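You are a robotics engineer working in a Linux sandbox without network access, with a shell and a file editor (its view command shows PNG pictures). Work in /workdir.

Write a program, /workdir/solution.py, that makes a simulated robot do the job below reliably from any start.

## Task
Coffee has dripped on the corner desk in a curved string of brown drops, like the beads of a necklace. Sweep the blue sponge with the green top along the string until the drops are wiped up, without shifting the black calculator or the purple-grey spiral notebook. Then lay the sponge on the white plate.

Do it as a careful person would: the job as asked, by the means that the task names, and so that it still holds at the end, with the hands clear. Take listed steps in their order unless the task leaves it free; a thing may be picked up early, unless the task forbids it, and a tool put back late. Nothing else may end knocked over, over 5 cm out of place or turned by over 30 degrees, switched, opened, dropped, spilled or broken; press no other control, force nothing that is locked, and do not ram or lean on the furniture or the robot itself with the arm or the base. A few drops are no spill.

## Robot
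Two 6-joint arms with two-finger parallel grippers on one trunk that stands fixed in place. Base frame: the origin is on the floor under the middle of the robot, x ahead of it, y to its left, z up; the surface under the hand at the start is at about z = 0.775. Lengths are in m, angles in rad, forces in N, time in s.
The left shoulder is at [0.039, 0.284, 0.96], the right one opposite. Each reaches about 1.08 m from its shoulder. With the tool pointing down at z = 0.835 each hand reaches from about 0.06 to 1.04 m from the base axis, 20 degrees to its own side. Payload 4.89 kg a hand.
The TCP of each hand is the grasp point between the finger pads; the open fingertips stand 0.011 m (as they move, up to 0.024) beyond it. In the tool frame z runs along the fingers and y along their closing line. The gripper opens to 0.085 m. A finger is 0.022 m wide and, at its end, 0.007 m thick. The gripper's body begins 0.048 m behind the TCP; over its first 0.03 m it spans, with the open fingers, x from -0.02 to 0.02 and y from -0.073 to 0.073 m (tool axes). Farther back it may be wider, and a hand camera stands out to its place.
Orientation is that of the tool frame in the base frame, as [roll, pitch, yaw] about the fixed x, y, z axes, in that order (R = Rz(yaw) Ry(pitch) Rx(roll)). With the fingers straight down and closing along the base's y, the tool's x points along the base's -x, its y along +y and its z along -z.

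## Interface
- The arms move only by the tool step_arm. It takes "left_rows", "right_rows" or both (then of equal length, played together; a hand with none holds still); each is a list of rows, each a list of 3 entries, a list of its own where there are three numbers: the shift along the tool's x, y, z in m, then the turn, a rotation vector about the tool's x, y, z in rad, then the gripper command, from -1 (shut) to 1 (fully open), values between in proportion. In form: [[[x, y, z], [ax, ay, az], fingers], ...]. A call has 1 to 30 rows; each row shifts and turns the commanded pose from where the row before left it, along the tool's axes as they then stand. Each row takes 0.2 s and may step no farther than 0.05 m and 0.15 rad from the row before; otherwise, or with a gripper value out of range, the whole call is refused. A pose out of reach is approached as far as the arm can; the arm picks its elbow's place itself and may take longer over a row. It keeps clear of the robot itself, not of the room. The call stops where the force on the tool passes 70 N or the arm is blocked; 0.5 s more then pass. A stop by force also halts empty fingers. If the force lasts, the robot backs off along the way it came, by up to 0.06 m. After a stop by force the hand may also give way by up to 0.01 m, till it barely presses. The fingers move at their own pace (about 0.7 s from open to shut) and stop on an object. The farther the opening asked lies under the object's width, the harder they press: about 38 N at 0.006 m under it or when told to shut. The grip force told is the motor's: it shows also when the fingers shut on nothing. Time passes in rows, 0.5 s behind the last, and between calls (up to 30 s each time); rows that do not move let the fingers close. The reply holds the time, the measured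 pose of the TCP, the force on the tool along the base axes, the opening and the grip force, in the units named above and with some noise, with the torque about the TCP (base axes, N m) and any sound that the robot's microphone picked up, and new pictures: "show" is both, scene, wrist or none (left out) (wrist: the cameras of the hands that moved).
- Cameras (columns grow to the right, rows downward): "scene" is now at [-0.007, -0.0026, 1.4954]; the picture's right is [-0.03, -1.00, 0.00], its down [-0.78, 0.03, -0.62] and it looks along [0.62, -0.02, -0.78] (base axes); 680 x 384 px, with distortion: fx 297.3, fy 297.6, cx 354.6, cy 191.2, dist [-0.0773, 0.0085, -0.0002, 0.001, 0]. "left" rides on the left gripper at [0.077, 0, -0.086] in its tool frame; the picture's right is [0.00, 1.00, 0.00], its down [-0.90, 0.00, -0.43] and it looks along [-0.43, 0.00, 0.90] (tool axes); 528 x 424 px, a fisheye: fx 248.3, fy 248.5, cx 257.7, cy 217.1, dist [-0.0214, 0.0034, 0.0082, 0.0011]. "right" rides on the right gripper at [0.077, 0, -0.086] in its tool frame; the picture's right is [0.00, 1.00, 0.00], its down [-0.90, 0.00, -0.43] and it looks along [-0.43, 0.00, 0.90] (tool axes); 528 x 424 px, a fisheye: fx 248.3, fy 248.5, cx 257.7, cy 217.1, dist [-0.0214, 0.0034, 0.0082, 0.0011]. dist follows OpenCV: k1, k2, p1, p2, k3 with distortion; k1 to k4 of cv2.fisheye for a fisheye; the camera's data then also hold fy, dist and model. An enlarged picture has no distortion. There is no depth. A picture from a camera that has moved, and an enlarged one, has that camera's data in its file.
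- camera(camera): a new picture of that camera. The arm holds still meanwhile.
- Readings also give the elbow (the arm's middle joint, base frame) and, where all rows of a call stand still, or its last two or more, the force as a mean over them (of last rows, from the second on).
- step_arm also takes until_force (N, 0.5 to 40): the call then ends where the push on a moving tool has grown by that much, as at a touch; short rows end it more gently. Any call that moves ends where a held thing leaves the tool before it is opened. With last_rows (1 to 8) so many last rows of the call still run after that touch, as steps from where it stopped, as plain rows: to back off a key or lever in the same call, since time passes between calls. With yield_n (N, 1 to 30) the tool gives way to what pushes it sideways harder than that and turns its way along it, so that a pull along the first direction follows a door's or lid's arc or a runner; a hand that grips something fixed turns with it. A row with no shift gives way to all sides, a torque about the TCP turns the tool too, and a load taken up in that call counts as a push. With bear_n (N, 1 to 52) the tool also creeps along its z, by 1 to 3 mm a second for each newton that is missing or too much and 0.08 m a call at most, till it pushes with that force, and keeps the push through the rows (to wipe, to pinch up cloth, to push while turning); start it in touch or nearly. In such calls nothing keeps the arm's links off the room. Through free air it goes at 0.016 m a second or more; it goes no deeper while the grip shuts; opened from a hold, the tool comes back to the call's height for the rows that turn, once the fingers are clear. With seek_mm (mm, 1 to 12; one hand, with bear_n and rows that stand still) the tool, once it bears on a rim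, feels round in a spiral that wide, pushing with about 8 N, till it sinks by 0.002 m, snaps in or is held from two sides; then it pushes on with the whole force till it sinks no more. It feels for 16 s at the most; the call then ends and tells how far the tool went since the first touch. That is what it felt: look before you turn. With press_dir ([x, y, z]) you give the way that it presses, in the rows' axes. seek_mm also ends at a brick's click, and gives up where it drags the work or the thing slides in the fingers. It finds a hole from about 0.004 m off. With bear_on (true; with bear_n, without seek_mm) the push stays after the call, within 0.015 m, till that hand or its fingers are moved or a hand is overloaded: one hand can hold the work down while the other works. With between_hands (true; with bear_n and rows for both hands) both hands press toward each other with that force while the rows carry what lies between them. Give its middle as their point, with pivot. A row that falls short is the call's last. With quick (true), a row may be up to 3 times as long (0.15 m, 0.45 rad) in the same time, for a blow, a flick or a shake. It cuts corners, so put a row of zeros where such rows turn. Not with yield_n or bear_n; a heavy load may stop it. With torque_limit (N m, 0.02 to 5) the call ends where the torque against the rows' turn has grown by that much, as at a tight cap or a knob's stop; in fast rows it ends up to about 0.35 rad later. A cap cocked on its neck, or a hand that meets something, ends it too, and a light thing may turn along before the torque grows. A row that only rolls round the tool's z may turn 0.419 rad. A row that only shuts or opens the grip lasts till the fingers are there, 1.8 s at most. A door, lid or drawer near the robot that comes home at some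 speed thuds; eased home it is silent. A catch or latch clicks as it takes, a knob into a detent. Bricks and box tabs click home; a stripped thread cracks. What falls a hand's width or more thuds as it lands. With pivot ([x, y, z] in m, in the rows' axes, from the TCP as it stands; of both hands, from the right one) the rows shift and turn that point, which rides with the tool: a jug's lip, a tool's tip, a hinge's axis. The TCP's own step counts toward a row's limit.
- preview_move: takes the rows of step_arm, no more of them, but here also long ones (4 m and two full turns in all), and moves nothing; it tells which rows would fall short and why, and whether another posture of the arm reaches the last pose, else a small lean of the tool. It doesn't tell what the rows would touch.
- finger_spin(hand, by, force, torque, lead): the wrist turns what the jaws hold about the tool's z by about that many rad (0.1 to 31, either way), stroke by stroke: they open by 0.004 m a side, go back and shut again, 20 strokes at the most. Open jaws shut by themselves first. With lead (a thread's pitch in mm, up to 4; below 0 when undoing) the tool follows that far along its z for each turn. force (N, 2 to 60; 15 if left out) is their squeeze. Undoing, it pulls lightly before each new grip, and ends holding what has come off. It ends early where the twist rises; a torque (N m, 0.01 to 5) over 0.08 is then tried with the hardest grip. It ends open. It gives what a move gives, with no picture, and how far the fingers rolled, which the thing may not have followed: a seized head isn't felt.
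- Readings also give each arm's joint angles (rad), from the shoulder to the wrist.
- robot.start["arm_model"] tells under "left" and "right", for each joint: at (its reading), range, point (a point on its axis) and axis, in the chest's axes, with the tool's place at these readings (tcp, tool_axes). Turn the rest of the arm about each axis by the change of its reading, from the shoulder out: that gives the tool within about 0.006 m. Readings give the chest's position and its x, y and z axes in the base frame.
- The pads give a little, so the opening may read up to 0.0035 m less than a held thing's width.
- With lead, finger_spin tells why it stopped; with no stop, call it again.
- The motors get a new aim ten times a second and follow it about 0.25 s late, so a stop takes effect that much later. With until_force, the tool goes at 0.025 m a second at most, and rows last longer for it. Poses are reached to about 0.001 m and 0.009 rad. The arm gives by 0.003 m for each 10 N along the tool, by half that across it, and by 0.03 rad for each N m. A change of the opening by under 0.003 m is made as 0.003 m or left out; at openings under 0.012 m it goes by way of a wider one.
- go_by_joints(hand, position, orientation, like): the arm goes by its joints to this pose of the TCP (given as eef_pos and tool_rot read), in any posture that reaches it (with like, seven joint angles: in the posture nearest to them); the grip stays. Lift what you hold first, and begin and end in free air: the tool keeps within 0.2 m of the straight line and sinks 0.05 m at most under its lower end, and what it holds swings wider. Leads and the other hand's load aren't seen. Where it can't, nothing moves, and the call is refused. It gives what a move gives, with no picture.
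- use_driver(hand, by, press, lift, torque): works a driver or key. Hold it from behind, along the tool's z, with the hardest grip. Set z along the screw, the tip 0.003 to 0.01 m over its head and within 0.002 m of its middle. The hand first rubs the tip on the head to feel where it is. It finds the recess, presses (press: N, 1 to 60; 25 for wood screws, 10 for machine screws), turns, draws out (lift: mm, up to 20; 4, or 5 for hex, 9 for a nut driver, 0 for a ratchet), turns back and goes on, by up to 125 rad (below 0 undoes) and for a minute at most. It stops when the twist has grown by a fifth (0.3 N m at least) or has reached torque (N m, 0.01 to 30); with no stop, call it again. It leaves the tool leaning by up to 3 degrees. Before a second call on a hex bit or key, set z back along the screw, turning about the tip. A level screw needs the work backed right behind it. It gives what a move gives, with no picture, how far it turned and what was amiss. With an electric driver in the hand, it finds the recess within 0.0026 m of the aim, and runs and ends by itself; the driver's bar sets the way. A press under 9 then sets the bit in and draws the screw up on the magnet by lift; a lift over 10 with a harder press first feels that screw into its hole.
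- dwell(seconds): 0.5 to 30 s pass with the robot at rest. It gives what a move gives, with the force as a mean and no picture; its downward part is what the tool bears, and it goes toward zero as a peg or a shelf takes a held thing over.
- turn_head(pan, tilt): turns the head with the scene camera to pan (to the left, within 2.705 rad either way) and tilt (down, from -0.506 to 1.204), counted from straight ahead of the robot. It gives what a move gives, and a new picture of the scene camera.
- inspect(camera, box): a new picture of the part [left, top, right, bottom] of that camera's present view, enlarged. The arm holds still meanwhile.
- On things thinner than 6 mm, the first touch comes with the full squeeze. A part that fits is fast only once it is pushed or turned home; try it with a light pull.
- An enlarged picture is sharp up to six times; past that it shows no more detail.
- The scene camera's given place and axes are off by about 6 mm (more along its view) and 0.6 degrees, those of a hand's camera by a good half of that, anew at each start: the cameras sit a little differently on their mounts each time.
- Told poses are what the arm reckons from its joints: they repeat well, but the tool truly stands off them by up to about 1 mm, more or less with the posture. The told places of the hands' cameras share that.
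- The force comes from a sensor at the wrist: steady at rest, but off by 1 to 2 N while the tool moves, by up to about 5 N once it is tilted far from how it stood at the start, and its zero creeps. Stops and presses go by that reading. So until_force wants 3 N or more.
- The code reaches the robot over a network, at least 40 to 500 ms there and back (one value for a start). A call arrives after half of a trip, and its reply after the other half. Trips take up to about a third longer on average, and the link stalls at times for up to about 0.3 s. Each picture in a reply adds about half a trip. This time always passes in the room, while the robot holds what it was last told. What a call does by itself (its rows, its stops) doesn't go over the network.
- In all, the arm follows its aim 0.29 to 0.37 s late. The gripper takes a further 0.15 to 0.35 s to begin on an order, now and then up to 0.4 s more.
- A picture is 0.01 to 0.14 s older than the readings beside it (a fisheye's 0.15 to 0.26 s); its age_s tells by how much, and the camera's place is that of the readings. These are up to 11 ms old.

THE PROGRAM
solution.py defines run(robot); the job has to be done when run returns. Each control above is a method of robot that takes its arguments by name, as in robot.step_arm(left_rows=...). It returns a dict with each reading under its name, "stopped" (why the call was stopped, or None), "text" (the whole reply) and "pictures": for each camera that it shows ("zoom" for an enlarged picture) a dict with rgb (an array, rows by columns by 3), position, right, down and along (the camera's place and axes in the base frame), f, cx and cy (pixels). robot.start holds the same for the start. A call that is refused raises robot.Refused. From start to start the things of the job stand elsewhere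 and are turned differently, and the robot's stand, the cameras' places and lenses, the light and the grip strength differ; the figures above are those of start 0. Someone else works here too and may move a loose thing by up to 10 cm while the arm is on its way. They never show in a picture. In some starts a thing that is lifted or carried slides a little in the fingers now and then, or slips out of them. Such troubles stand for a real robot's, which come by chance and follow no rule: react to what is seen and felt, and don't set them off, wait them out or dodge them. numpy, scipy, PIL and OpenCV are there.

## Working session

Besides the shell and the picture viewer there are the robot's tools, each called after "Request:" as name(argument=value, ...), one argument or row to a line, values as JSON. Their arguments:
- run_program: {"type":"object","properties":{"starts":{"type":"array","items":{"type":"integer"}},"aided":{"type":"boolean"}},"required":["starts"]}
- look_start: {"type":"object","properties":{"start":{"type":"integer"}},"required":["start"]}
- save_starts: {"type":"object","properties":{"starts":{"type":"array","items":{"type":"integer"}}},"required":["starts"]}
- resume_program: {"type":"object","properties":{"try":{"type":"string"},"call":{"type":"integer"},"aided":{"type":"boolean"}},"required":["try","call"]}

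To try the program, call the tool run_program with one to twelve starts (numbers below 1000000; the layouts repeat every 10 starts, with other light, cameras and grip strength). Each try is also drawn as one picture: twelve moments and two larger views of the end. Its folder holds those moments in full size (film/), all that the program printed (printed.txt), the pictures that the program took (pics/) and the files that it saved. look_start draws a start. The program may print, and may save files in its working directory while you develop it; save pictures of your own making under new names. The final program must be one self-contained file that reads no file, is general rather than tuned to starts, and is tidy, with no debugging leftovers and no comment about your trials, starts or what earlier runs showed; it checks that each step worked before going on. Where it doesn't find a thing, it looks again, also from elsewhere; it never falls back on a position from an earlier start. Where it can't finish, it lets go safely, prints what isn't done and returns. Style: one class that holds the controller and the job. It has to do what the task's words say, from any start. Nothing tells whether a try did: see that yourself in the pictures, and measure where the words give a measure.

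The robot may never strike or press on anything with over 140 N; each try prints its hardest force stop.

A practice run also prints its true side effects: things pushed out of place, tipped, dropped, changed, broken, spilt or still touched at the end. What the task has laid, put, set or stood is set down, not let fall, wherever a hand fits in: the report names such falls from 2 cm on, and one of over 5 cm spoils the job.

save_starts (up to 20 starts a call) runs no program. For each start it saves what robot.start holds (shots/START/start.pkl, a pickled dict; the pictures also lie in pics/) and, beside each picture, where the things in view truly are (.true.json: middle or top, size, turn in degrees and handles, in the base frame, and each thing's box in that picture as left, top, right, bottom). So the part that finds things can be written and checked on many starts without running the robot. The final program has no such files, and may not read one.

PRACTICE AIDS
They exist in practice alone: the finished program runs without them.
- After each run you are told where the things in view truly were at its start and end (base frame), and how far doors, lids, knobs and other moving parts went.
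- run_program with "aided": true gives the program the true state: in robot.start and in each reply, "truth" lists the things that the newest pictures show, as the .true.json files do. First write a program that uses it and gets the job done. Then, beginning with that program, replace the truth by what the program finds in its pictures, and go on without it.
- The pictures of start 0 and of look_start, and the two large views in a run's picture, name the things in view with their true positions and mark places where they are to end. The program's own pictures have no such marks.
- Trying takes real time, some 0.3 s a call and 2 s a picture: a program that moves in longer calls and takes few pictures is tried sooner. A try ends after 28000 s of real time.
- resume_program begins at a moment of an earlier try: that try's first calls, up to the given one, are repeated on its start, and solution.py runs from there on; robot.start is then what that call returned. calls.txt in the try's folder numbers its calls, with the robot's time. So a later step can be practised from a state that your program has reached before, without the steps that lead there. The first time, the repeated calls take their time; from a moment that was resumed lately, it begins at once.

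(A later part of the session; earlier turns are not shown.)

Request:
run_program(
  starts=[101,2212,33323,434,5545,66656,767,8878,99989,1090,612344,734555],
)

```text
start 101: the program ran to its end; ended at 110 s after 66 calls; force stops 0; side effects: none; picture: runs/010_start101/film.png
truly, at the start (base frame, m): sponge middle [0.878, 0.262, 0.791]; side plate middle [0.624, -0.153, 0.785], turned 7.0 degrees; calculator middle [0.942, -0.109, 0.793], turned 41.0 degrees; spiral notebook middle [1.001, 0.127, 0.781], turned -21.0 degrees; small frame middle [0.81, -0.271, 0.842], turned -150.0 degrees; blind slat nine middle [0.785, -0.541, 1.046], turned to 50.0 degrees (shut 0.0, open 68.0); blind slat ten middle [0.785, -0.541, 1.09], turned to 50.0 degrees (shut 0.0, open 68.0); card holder middle [0.788, -0.364, 0.8], turned -150.0 degrees; blind slat eight middle [0.785, -0.541, 1.003], turned to 50.0 degrees (shut 0.0, open 68.0); blind slat eleven middle [0.785, -0.541, 1.133], turned to 50.0 degrees (shut 0.0, open 68.0); blind slat seven middle [0.785, -0.541, 0.96], turned to 50.0 degrees (shut 0.0, open 68.0); blind slat twelve middle [0.785, -0.541, 1.176], turned to 50.0 degrees (shut 0.0, open 68.0); blind slat six middle [0.785, -0.541, 0.916], turned to 50.0 degrees (shut 0.0, open 68.0); blind slat thirteen middle [0.785, -0.541, 1.219], turned to 50.0 degrees (shut 0.0, open 68.0); blind slat five middle [0.785, -0.541, 0.873], turned to 50.0 degrees (shut 0.0, open 68.0); lower window middle [0.833, -0.589, 1.017], slid to -0.0 (shut 0.0, open 0.55)
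truly, at the end (base frame, m): sponge middle [0.626, -0.154, 0.797]; side plate middle [0.624, -0.153, 0.785], turned 7.0 degrees; calculator middle [0.942, -0.109, 0.793], turned 41.0 degrees; spiral notebook middle [1.001, 0.127, 0.781], turned -21.0 degrees; blind slat eleven middle [0.785, -0.541, 1.133], turned to 50.0 degrees (shut 0.0, open 68.0); blind slat ten middle [0.785, -0.541, 1.09], turned to 50.0 degrees (shut 0.0, open 68.0); blind slat twelve middle [0.785, -0.541, 1.176], turned to 50.0 degrees (shut 0.0, open 68.0); blind slat nine middle [0.785, -0.541, 1.046], turned to 50.0 degrees (shut 0.0, open 68.0); blind slat thirteen middle [0.785, -0.541, 1.219], turned to 50.0 degrees (shut 0.0, open 68.0); blind slat eight middle [0.785, -0.541, 1.003], turned to 50.0 degrees (shut 0.0, open 68.0); blind slat fourteen middle [0.785, -0.541, 1.263], turned to 50.0 degrees (shut 0.0, open 68.0); blind slat seven middle [0.785, -0.541, 0.96], turned to 50.0 degrees (shut 0.0, open 68.0); blind slat fifteen middle [0.785, -0.541, 1.306], turned to 50.0 degrees (shut 0.0, open 68.0); blind slat six middle [0.785, -0.541, 0.916], turned to 50.0 degrees (shut 0.0, open 68.0)
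truly, parts that move: blind slat nine turns from 0 (shut) to 68 (open) degrees: 50 at the start, 50 to 50 on the way, 50 at the end; blind slat ten turns from 0 (shut) to 68 (open) degrees: 50 at the start, 50 to 50 on the way, 50 at the end; blind slat eight turns from 0 (shut) to 68 (open) degrees: 50 at the start, 50 to 50 on the way, 50 at the end; blind slat eleven turns from 0 (shut) to 68 (open) degrees: 50 at the start, 50 to 50 on the way, 50 at the end; blind slat seven turns from 0 (shut) to 68 (open) degrees: 50 at the start, 50 to 50 on the way, 50 at the end; blind slat twelve turns from 0 (shut) to 68 (open) degrees: 50 at the start, 50 to 50 on the way, 50 at the end; blind slat six turns from 0 (shut) to 68 (open) degrees: 50 at the start, 50 to 50 on the way, 50 at the end; blind slat thirteen turns from 0 (shut) to 68 (open) degrees: 50 at the start, 50 to 50 on the way, 50 at the end
Done: the drops are wiped up and the sponge lies on the plate.

start 2212: the program ran to its end; ended at 108 s after 67 calls; force stops 0; side effects: none; picture: runs/010_start2212/film.png
truly, at the start (base frame, m): sponge middle [0.918, 0.223, 0.791]; side plate middle [0.599, -0.098, 0.785], turned 149.0 degrees; calculator middle [1.024, -0.085, 0.793], turned -128.0 degrees; spiral notebook middle [1.085, 0.124, 0.781], turned -147.0 degrees; small frame middle [0.845, -0.306, 0.842], turned -150.0 degrees
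truly, at the end (base frame, m): sponge middle [0.594, -0.099, 0.797]; side plate middle [0.599, -0.098, 0.785], turned 149.0 degrees; calculator middle [1.024, -0.085, 0.793], turned -128.0 degrees; spiral notebook middle [1.085, 0.124, 0.781], turned -147.0 degrees; blind slat eleven middle [0.821, -0.576, 1.133], turned to 50.0 degrees (shut 0.0, open 68.0); blind slat ten middle [0.821, -0.576, 1.09], turned to 50.0 degrees (shut 0.0, open 68.0); blind slat twelve middle [0.821, -0.576, 1.176], turned to 50.0 degrees (shut 0.0, open 68.0); blind slat nine middle [0.821, -0.576, 1.046], turned to 50.0 degrees (shut 0.0, open 68.0)
truly, parts that move: blind slat eleven turns from 0 (shut) to 68 (open) degrees: 50 at the start, 50 to 50 on the way, 50 at the end; blind slat ten turns from 0 (shut) to 68 (open) degrees: 50 at the start, 50 to 50 on the way, 50 at the end; blind slat twelve turns from 0 (shut) to 68 (open) degrees: 50 at the start, 50 to 50 on the way, 50 at the end; blind slat nine turns from 0 (shut) to 68 (open) degrees: 50 at the start, 50 to 50 on the way, 50 at the end; calculator equals key slides from 0 (shut) to 3 (open) mm: -0 at the start, -0 to -0 on the way, -0 at the end; calculator plus key slides from 0 (shut) to 3 (open) mm: -0 at the start, -0 to -0 on the way, -0 at the end; calculator zero key slides from 0 (shut) to 3 (open) mm: -0 at the start, -0 to -0 on the way, -0 at the end; calculator clear key slides from 0 (shut) to 3 (open) mm: -0 at the start, -0 to -0 on the way, -0 at the end
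Done: the drops are wiped up and the sponge lies on the plate.

start 33323: the program ran to its end; ended at 119 s after 66 calls; force stops 0; side effects: none; picture: runs/010_start33323/film.png
truly, at the start (base frame, m): sponge middle [0.877, 0.228, 0.791]; side plate middle [0.737, -0.184, 0.785], turned 83.0 degrees; calculator middle [1.016, -0.103, 0.793], turned -52.0 degrees; spiral notebook middle [1.165, 0.154, 0.781], turned 111.0 degrees; small frame middle [0.916, -0.306, 0.842], turned -150.0 degrees
truly, at the end (base frame, m): sponge middle [0.736, -0.181, 0.797]; side plate middle [0.737, -0.184, 0.785], turned 83.0 degrees; calculator middle [1.016, -0.103, 0.793], turned -52.0 degrees; spiral notebook middle [1.165, 0.154, 0.781], turned 111.0 degrees
truly, parts that move: calculator four key slides from 0 (shut) to 3 (open) mm: -0 at the start, -0 to -0 on the way, -0 at the end; calculator seven key slides from 0 (shut) to 3 (open) mm: -0 at the start, -0 to -0 on the way, -0 at the end; calculator one key slides from 0 (shut) to 3 (open) mm: -0 at the start, -0 to -0 on the way, -0 at the end; calculator clear key slides from 0 (shut) to 3 (open) mm: -0 at the start, -0 to -0 on the way, -0 at the end; calculator five key slides from 0 (shut) to 3 (open) mm: -0 at the start, -0 to -0 on the way, -0 at the end; calculator eight key slides from 0 (shut) to 3 (open) mm: -0 at the start, -0 to -0 on the way, -0 at the end; calculator two key slides from 0 (shut) to 3 (open) mm: -0 at the start, -0 to -0 on the way, -0 at the end; calculator zero key slides from 0 (shut) to 3 (open) mm: -0 at the start, -0 to -0 on the way, -0 at the end
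Done: the drops are wiped up and the sponge lies on the plate.

start 434: the program ran to its end; ended at 133 s after 72 calls; force stops 0; side effects: none; picture: runs/010_start434/film.png
truly, at the start (base frame, m): sponge middle [0.853, 0.175, 0.791]; side plate middle [0.684, -0.138, 0.785], turned -118.0 degrees; calculator middle [0.988, -0.03, 0.793], turned -37.0 degrees; spiral notebook middle [1.137, 0.111, 0.781], turned -119.0 degrees; small frame middle [0.881, -0.342, 0.842], turned -150.0 degrees; card holder middle [0.859, -0.435, 0.8], turned -150.0 degrees; calculator clear key middle [0.911, -0.059, 0.791], slid to -0.0 (shut 0.0, open 0.003); calculator zero key middle [0.934, -0.077, 0.791], slid to -0.0 (shut 0.0, open 0.003); blind slat nine middle [0.856, -0.612, 1.046], turned to 50.0 degrees (shut 0.0, open 68.0); blind slat eight middle [0.856, -0.612, 1.003], turned to 50.0 degrees (shut 0.0, open 68.0); blind slat ten middle [0.856, -0.612, 1.09], turned to 50.0 degrees (shut 0.0, open 68.0)
truly, at the end (base frame, m): sponge middle [0.685, -0.135, 0.797]; side plate middle [0.684, -0.138, 0.785], turned -118.0 degrees; calculator middle [0.988, -0.03, 0.793], turned -37.0 degrees; spiral notebook middle [1.137, 0.111, 0.781], turned -119.0 degrees
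truly, parts that move: calculator clear key slides from 0 (shut) to 3 (open) mm: -0 at the start, -0 to -0 on the way, -0 at the end; calculator zero key slides from 0 (shut) to 3 (open) mm: -0 at the start, -0 to -0 on the way, -0 at the end; blind slat nine turns from 0 (shut) to 68 (open) degrees: 50 at the start, 50 to 50 on the way, 50 at the end; blind slat eight turns from 0 (shut) to 68 (open) degrees: 50 at the start, 50 to 50 on the way, 50 at the end; blind slat ten turns from 0 (shut) to 68 (open) degrees: 50 at the start, 50 to 50 on the way, 50 at the end; calculator one key slides from 0 (shut) to 3 (open) mm: -0 at the start, -0 to -0 on the way, -0 at the end; calculator four key slides from 0 (shut) to 3 (open) mm: -0 at the start, -0 to -0 on the way, -0 at the end; calculator seven key slides from 0 (shut) to 3 (open) mm: -0 at the start, -0 to -0 on the way, -0 at the end
Done: the drops are wiped up and the sponge lies on the plate.

start 5545: the program ran to its end; ended at 125 s after 72 calls; force stops 0; side effects: none; picture: runs/010_start5545/film.png
truly, at the start (base frame, m): sponge middle [0.95, 0.133, 0.791]; side plate middle [0.762, -0.176, 0.785], turned -152.0 degrees; calculator middle [1.064, -0.194, 0.793], turned -135.0 degrees; spiral notebook middle [1.104, 0.026, 0.781], turned -145.0 degrees; small frame middle [0.952, -0.342, 0.842], turned -150.0 degrees; card holder middle [0.93, -0.435, 0.8], turned -150.0 degrees; calculator plus key middle [0.984, -0.176, 0.791], slid to -0.0 (shut 0.0, open 0.003); calculator minus key middle [1.005, -0.196, 0.795], slid to -0.0 (shut 0.0, open 0.003)
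truly, at the end (base frame, m): sponge middle [0.761, -0.173, 0.797]; side plate middle [0.762, -0.176, 0.785], turned -152.0 degrees; calculator middle [1.064, -0.194, 0.793], turned -135.0 degrees; spiral notebook middle [1.104, 0.026, 0.781], turned -145.0 degrees
truly, parts that move: calculator plus key slides from 0 (shut) to 3 (open) mm: -0 at the start, -0 to -0 on the way, -0 at the end; calculator minus key slides from 0 (shut) to 3 (open) mm: -0 at the start, -0 to -0 on the way, -0 at the end; calculator zero key slides from 0 (shut) to 3 (open) mm: -0 at the start, -0 to -0 on the way, -0 at the end; calculator clear key slides from 0 (shut) to 3 (open) mm: -0 at the start, -0 to -0 on the way, -0 at the end; calculator equals key slides from 0 (shut) to 3 (open) mm: -0 at the start, -0 to -0 on the way, -0 at the end; calculator two key slides from 0 (shut) to 3 (open) mm: -0 at the start, -0 to -0 on the way, -0 at the end; calculator one key slides from 0 (shut) to 3 (open) mm: -0 at the start, -0 to -0 on the way, -0 at the end; calculator three key slides from 0 (shut) to 3 (open) mm: -0 at the start, -0 to -0 on the way, -0 at the end
Done: the drops are wiped up and the sponge lies on the plate.

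start 66656: the program ran to its end; ended at 130 s after 68 calls; force stops 0; side effects: none; picture: runs/010_start66656/film.png
truly, at the start (base frame, m): sponge middle [0.765, 0.195, 0.791]; side plate middle [0.613, -0.076, 0.785], turned -167.0 degrees; calculator middle [0.987, -0.015, 0.793], turned 141.0 degrees; spiral notebook middle [1.129, 0.189, 0.781], turned -91.0 degrees; small frame middle [0.881, -0.271, 0.842], turned -150.0 degrees; blind slat nine middle [0.856, -0.541, 1.046], turned to 50.0 degrees (shut 0.0, open 68.0); card holder middle [0.859, -0.364, 0.8], turned -150.0 degrees; blind slat ten middle [0.856, -0.541, 1.09], turned to 50.0 degrees (shut 0.0, open 68.0); blind slat eight middle [0.856, -0.541, 1.003], turned to 50.0 degrees (shut 0.0, open 68.0); blind slat eleven middle [0.856, -0.541, 1.133], turned to 50.0 degrees (shut 0.0, open 68.0); blind slat seven middle [0.856, -0.541, 0.96], turned to 50.0 degrees (shut 0.0, open 68.0); blind slat twelve middle [0.856, -0.541, 1.176], turned to 50.0 degrees (shut 0.0, open 68.0); blind slat six middle [0.856, -0.541, 0.916], turned to 50.0 degrees (shut 0.0, open 68.0); blind slat thirteen middle [0.856, -0.541, 1.219], turned to 50.0 degrees (shut 0.0, open 68.0); blind slat five middle [0.856, -0.541, 0.873], turned to 50.0 degrees (shut 0.0, open 68.0); blind slat fourteen middle [0.856, -0.541, 1.263], turned to 50.0 degrees (shut 0.0, open 68.0)
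truly, at the end (base frame, m): sponge middle [0.614, -0.074, 0.797]; side plate middle [0.613, -0.076, 0.785], turned -167.0 degrees; calculator middle [0.987, -0.015, 0.793], turned 141.0 degrees; spiral notebook middle [1.129, 0.189, 0.781], turned -91.0 degrees
truly, parts that move: blind slat nine turns from 0 (shut) to 68 (open) degrees: 50 at the start, 50 to 50 on the way, 50 at the end; blind slat ten turns from 0 (shut) to 68 (open) degrees: 50 at the start, 50 to 50 on the way, 50 at the end; blind slat eight turns from 0 (shut) to 68 (open) degrees: 50 at the start, 50 to 50 on the way, 50 at the end; blind slat eleven turns from 0 (shut) to 68 (open) degrees: 50 at the start, 50 to 50 on the way, 50 at the end; blind slat seven turns from 0 (shut) to 68 (open) degrees: 50 at the start, 50 to 50 on the way, 50 at the end; blind slat twelve turns from 0 (shut) to 68 (open) degrees: 50 at the start, 50 to 50 on the way, 50 at the end; blind slat six turns from 0 (shut) to 68 (open) degrees: 50 at the start, 50 to 50 on the way, 50 at the end; blind slat thirteen turns from 0 (shut) to 68 (open) degrees: 50 at the start, 50 to 50 on the way, 50 at the end
Done: the drops are wiped up and the sponge lies on the plate.

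start 767: the program ran to its end; ended at 122 s after 66 calls; force stops 0; side effects: none; picture: runs/010_start767/film.png
truly, at the start (base frame, m): sponge middle [0.94, 0.206, 0.791]; side plate middle [0.721, -0.194, 0.785], turned 16.0 degrees; calculator middle [1.095, -0.112, 0.793], turned 171.0 degrees; spiral notebook middle [1.191, 0.162, 0.781], turned 47.0 degrees; small frame middle [0.916, -0.306, 0.842], turned -150.0 degrees; card holder middle [0.894, -0.4, 0.8], turned -150.0 degrees; blind slat eight middle [0.891, -0.577, 1.003], turned to 50.0 degrees (shut 0.0, open 68.0); blind slat nine middle [0.891, -0.577, 1.046], turned to 50.0 degrees (shut 0.0, open 68.0); blind slat seven middle [0.891, -0.577, 0.96], turned to 50.0 degrees (shut 0.0, open 68.0); calculator divide key middle [1.049, -0.121, 0.803], slid to -0.0 (shut 0.0, open 0.003); blind slat ten middle [0.891, -0.577, 1.09], turned to 50.0 degrees (shut 0.0, open 68.0); blind slat six middle [0.891, -0.577, 0.916], turned to 50.0 degrees (shut 0.0, open 68.0); blind slat eleven middle [0.891, -0.577, 1.133], turned to 50.0 degrees (shut 0.0, open 68.0); calculator times key middle [1.054, -0.093, 0.799], slid to -0.0 (shut 0.0, open 0.003); blind slat five middle [0.891, -0.577, 0.873], turned to 50.0 degrees (shut 0.0, open 68.0); right pedestal top drawer middle [0.816, -0.041, 0.619], slid to 0.0 (shut 0.0, open 0.332)
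truly, at the end (base frame, m): sponge middle [0.722, -0.193, 0.797]; side plate middle [0.721, -0.194, 0.785], turned 16.0 degrees; calculator middle [1.095, -0.112, 0.793], turned 171.0 degrees; spiral notebook middle [1.191, 0.162, 0.781], turned 47.0 degrees
truly, parts that move: blind slat eight turns from 0 (shut) to 68 (open) degrees: 50 at the start, 50 to 50 on the way, 50 at the end; blind slat nine turns from 0 (shut) to 68 (open) degrees: 50 at the start, 50 to 50 on the way, 50 at the end; blind slat seven turns from 0 (shut) to 68 (open) degrees: 50 at the start, 50 to 50 on the way, 50 at the end; calculator divide key slides from 0 (shut) to 3 (open) mm: -0 at the start, -0 to -0 on the way, -0 at the end; blind slat ten turns from 0 (shut) to 68 (open) degrees: 50 at the start, 50 to 50 on the way, 50 at the end; blind slat six turns from 0 (shut) to 68 (open) degrees: 50 at the start, 50 to 50 on the way, 50 at the end; blind slat eleven turns from 0 (shut) to 68 (open) degrees: 50 at the start, 50 to 50 on the way, 50 at the end; calculator times key slides from 0 (shut) to 3 (open) mm: -0 at the start, -0 to -0 on the way, -0 at the end
Done: the drops are wiped up and the sponge lies on the plate.

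start 8878: the program ran to its end; ended at 127 s after 66 calls; force stops 0; side effects: none; picture: runs/010_start8878/film.png
truly, at the start (base frame, m): sponge middle [0.904, 0.145, 0.791]; side plate middle [0.662, -0.226, 0.785], turned -58.0 degrees; calculator middle [1.053, -0.083, 0.793], turned 128.0 degrees; spiral notebook middle [1.138, 0.105, 0.781], turned 51.0 degrees; small frame middle [0.916, -0.377, 0.842], turned -150.0 degrees; card holder middle [0.894, -0.47, 0.8], turned -150.0 degrees; right pedestal top drawer middle [0.816, -0.112, 0.619], slid to 0.0 (shut 0.0, open 0.332)
truly, at the end (base frame, m): sponge middle [0.661, -0.223, 0.797]; side plate middle [0.662, -0.226, 0.785], turned -58.0 degrees; calculator middle [1.053, -0.083, 0.793], turned 128.0 degrees; spiral notebook middle [1.138, 0.105, 0.781], turned 51.0 degrees
truly, parts that move: right pedestal top drawer slides from 0 (shut) to 332 (open) mm: 0 at the start, 0 to 0 on the way, 0 at the end; calculator divide key slides from 0 (shut) to 3 (open) mm: -0 at the start, -0 to -0 on the way, -0 at the end; calculator nine key slides from 0 (shut) to 3 (open) mm: -0 at the start, -0 to -0 on the way, -0 at the end; calculator times key slides from 0 (shut) to 3 (open) mm: -0 at the start, -0 to -0 on the way, -0 at the end; calculator six key slides from 0 (shut) to 3 (open) mm: -0 at the start, -0 to -0 on the way, -0 at the end; calculator eight key slides from 0 (shut) to 3 (open) mm: -0 at the start, -0 to -0 on the way, -0 at the end; calculator minus key slides from 0 (shut) to 3 (open) mm: -0 at the start, -0 to -0 on the way, -0 at the end; calculator three key slides from 0 (shut) to 3 (open) mm: -0 at the start, -0 to -0 on the way, -0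 at the end
Done: the drops are wiped up and the sponge lies on the plate.

start 99989: the program ran to its end; ended at 122 s after 66 calls; force stops 0; side effects: none; picture: runs/010_start99989/film.png
truly, at the start (base frame, m): sponge middle [0.886, 0.202, 0.791]; side plate middle [0.711, -0.207, 0.785], turned 42.0 degrees; calculator middle [0.977, -0.088, 0.793], turned -137.0 degrees; spiral notebook middle [1.101, 0.084, 0.781], turned 0.0 degrees; small frame middle [0.916, -0.306, 0.842], turned -150.0 degrees
truly, at the end (base frame, m): sponge middle [0.711, -0.204, 0.797]; side plate middle [0.711, -0.207, 0.785], turned 42.0 degrees; calculator middle [0.977, -0.088, 0.793], turned -137.0 degrees; spiral notebook middle [1.101, 0.084, 0.781], turned 0.0 degrees
truly, parts that move: calculator zero key slides from 0 (shut) to 3 (open) mm: -0 at the start, -0 to -0 on the way, -0 at the end; calculator equals key slides from 0 (shut) to 3 (open) mm: -0 at the start, -0 to -0 on the way, -0 at the end; calculator clear key slides from 0 (shut) to 3 (open) mm: -0 at the start, -0 to -0 on the way, -0 at the end; calculator plus key slides from 0 (shut) to 3 (open) mm: -0 at the start, -0 to -0 on the way, -0 at the end; calculator two key slides from 0 (shut) to 3 (open) mm: -0 at the start, -0 to -0 on the way, -0 at the end; calculator three key slides from 0 (shut) to 3 (open) mm: -0 at the start, -0 to -0 on the way, -0 at the end; calculator one key slides from 0 (shut) to 3 (open) mm: -0 at the start, -0 to -0 on the way, -0 at the end; calculator minus key slides from 0 (shut) to 3 (open) mm: -0 at the start, -0 to -0 on the way, -0 at the end
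Done: the drops are wiped up and the sponge lies on the plate.

start 1090: the program ran to its end; ended at 118 s after 67 calls; force stops 0; side effects: none; picture: runs/010_start1090/film.png
truly, at the start (base frame, m): sponge middle [0.822, 0.16, 0.791]; side plate middle [0.617, -0.11, 0.785], turned -110.0 degrees; calculator middle [0.93, -0.112, 0.793], turned -134.0 degrees; spiral notebook middle [1.071, 0.074, 0.781], turned -95.0 degrees; small frame middle [0.881, -0.342, 0.842], turned -150.0 degrees; calculator plus key middle [0.85, -0.096, 0.791], slid to -0.0 (shut 0.0, open 0.003); calculator minus key middle [0.87, -0.116, 0.795], slid to -0.0 (shut 0.0, open 0.003)
truly, at the end (base frame, m): sponge middle [0.619, -0.108, 0.797]; side plate middle [0.617, -0.11, 0.785], turned -110.0 degrees; calculator middle [0.93, -0.112, 0.793], turned -134.0 degrees; spiral notebook middle [1.071, 0.074, 0.781], turned -95.0 degrees
truly, parts that move: calculator plus key slides from 0 (shut) to 3 (open) mm: -0 at the start, -0 to -0 on the way, -0 at the end; calculator minus key slides from 0 (shut) to 3 (open) mm: -0 at the start, -0 to -0 on the way, -0 at the end; calculator clear key slides from 0 (shut) to 3 (open) mm: -0 at the start, -0 to -0 on the way, -0 at the end; calculator zero key slides from 0 (shut) to 3 (open) mm: -0 at the start, -0 to -0 on the way, -0 at the end; calculator equals key slides from 0 (shut) to 3 (open) mm: -0 at the start, -0 to -0 on the way, -0 at the end; calculator one key slides from 0 (shut) to 3 (open) mm: -0 at the start, -0 to -0 on the way, -0 at the end; calculator two key slides from 0 (shut) to 3 (open) mm: -0 at the start, -0 to -0 on the way, -0 at the end; calculator three key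 slides from 0 (shut) to 3 (open) mm: -0 at the start, -0 to -0 on the way, -0 at the end
Done: the drops are wiped up and the sponge lies on the plate.

start 612344: the program ran to its end; ended at 119 s after 72 calls; force stops 0; side effects: none; picture: runs/010_start612344/film.png
truly, at the start (base frame, m): sponge middle [0.853, 0.175, 0.791]; side plate middle [0.684, -0.138, 0.785], turned -118.0 degrees; calculator middle [0.988, -0.03, 0.793], turned -37.0 degrees; spiral notebook middle [1.137, 0.11, 0.781], turned -119.0 degrees; small frame middle [0.881, -0.342, 0.842], turned -150.0 degrees; card holder middle [0.859, -0.435, 0.8], turned -150.0 degrees; calculator clear key middle [0.911, -0.06, 0.791], slid to -0.0 (shut 0.0, open 0.003); calculator zero key middle [0.934, -0.077, 0.791], slid to -0.0 (shut 0.0, open 0.003)
truly, at the end (base frame, m): sponge middle [0.685, -0.139, 0.797]; side plate middle [0.684, -0.138, 0.785], turned -118.0 degrees; calculator middle [0.988, -0.03, 0.793], turned -37.0 degrees; spiral notebook middle [1.137, 0.11, 0.781], turned -119.0 degrees
truly, parts that move: calculator clear key slides from 0 (shut) to 3 (open) mm: -0 at the start, -0 to -0 on the way, -0 at the end; calculator zero key slides from 0 (shut) to 3 (open) mm: -0 at the start, -0 to -0 on the way, -0 at the end; calculator one key slides from 0 (shut) to 3 (open) mm: -0 at the start, -0 to -0 on the way, -0 at the end; calculator four key slides from 0 (shut) to 3 (open) mm: -0 at the start, -0 to -0 on the way, -0 at the end; calculator seven key slides from 0 (shut) to 3 (open) mm: -0 at the start, -0 to -0 on the way, -0 at the end; calculator two key slides from 0 (shut) to 3 (open) mm: -0 at the start, -0 to -0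 on the way, -0 at the end; calculator five key slides from 0 (shut) to 3 (open) mm: -0 at the start, -0 to -0 on the way, -0 at the end; calculator eight key slides from 0 (shut) to 3 (open) mm: -0 at the start, -0 to -0 on the way, -0 at the end
Done: the drops are wiped up and the sponge lies on the plate.

start 734555: the program ran to its end; ended at 148 s after 72 calls; force stops 0; side effects: none; picture: runs/010_start734555/film.png
truly, at the start (base frame, m): sponge middle [0.95, 0.133, 0.791]; side plate middle [0.762, -0.176, 0.785], turned -152.0 degrees; calculator middle [1.064, -0.194, 0.793], turned -135.0 degrees; spiral notebook middle [1.104, 0.026, 0.781], turned -145.0 degrees; small frame middle [0.951, -0.342, 0.842], turned -150.0 degrees; card holder middle [0.93, -0.435, 0.8], turned -150.0 degrees; calculator plus key middle [0.984, -0.176, 0.791], slid to -0.0 (shut 0.0, open 0.003); calculator minus key middle [1.005, -0.196, 0.795], slid to -0.0 (shut 0.0, open 0.003)
truly, at the end (base frame, m): sponge middle [0.763, -0.172, 0.797]; side plate middle [0.762, -0.176, 0.785], turned -152.0 degrees; calculator middle [1.064, -0.194, 0.793], turned -135.0 degrees; spiral notebook middle [1.104, 0.026, 0.781], turned -145.0 degrees
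truly, parts that move: calculator plus key slides from 0 (shut) to 3 (open) mm: -0 at the start, -0 to -0 on the way, -0 at the end; calculator minus key slides from 0 (shut) to 3 (open) mm: -0 at the start, -0 to -0 on the way, -0 at the end; calculator zero key slides from 0 (shut) to 3 (open) mm: -0 at the start, -0 to -0 on the way, -0 at the end; calculator clear key slides from 0 (shut) to 3 (open) mm: -0 at the start, -0 to -0 on the way, -0 at the end; calculator equals key slides from 0 (shut) to 3 (open) mm: -0 at the start, -0 to -0 on the way, -0 at the end; calculator two key slides from 0 (shut) to 3 (open) mm: -0 at the start, -0 to -0 on the way, -0 at the end; calculator one key slides from 0 (shut) to 3 (open) mm: -0 at the start, -0 to -0 on the way, -0 at the end; calculator three key slides from 0 (shut) to 3 (open) mm: -0 at the start, -0 to -0 on the way, -0 at the end
Done: the drops are wiped up and the sponge lies on the plate.
```

```bash
cd /workdir/dev; python rep.py 010_
```

```text
(no output)
```

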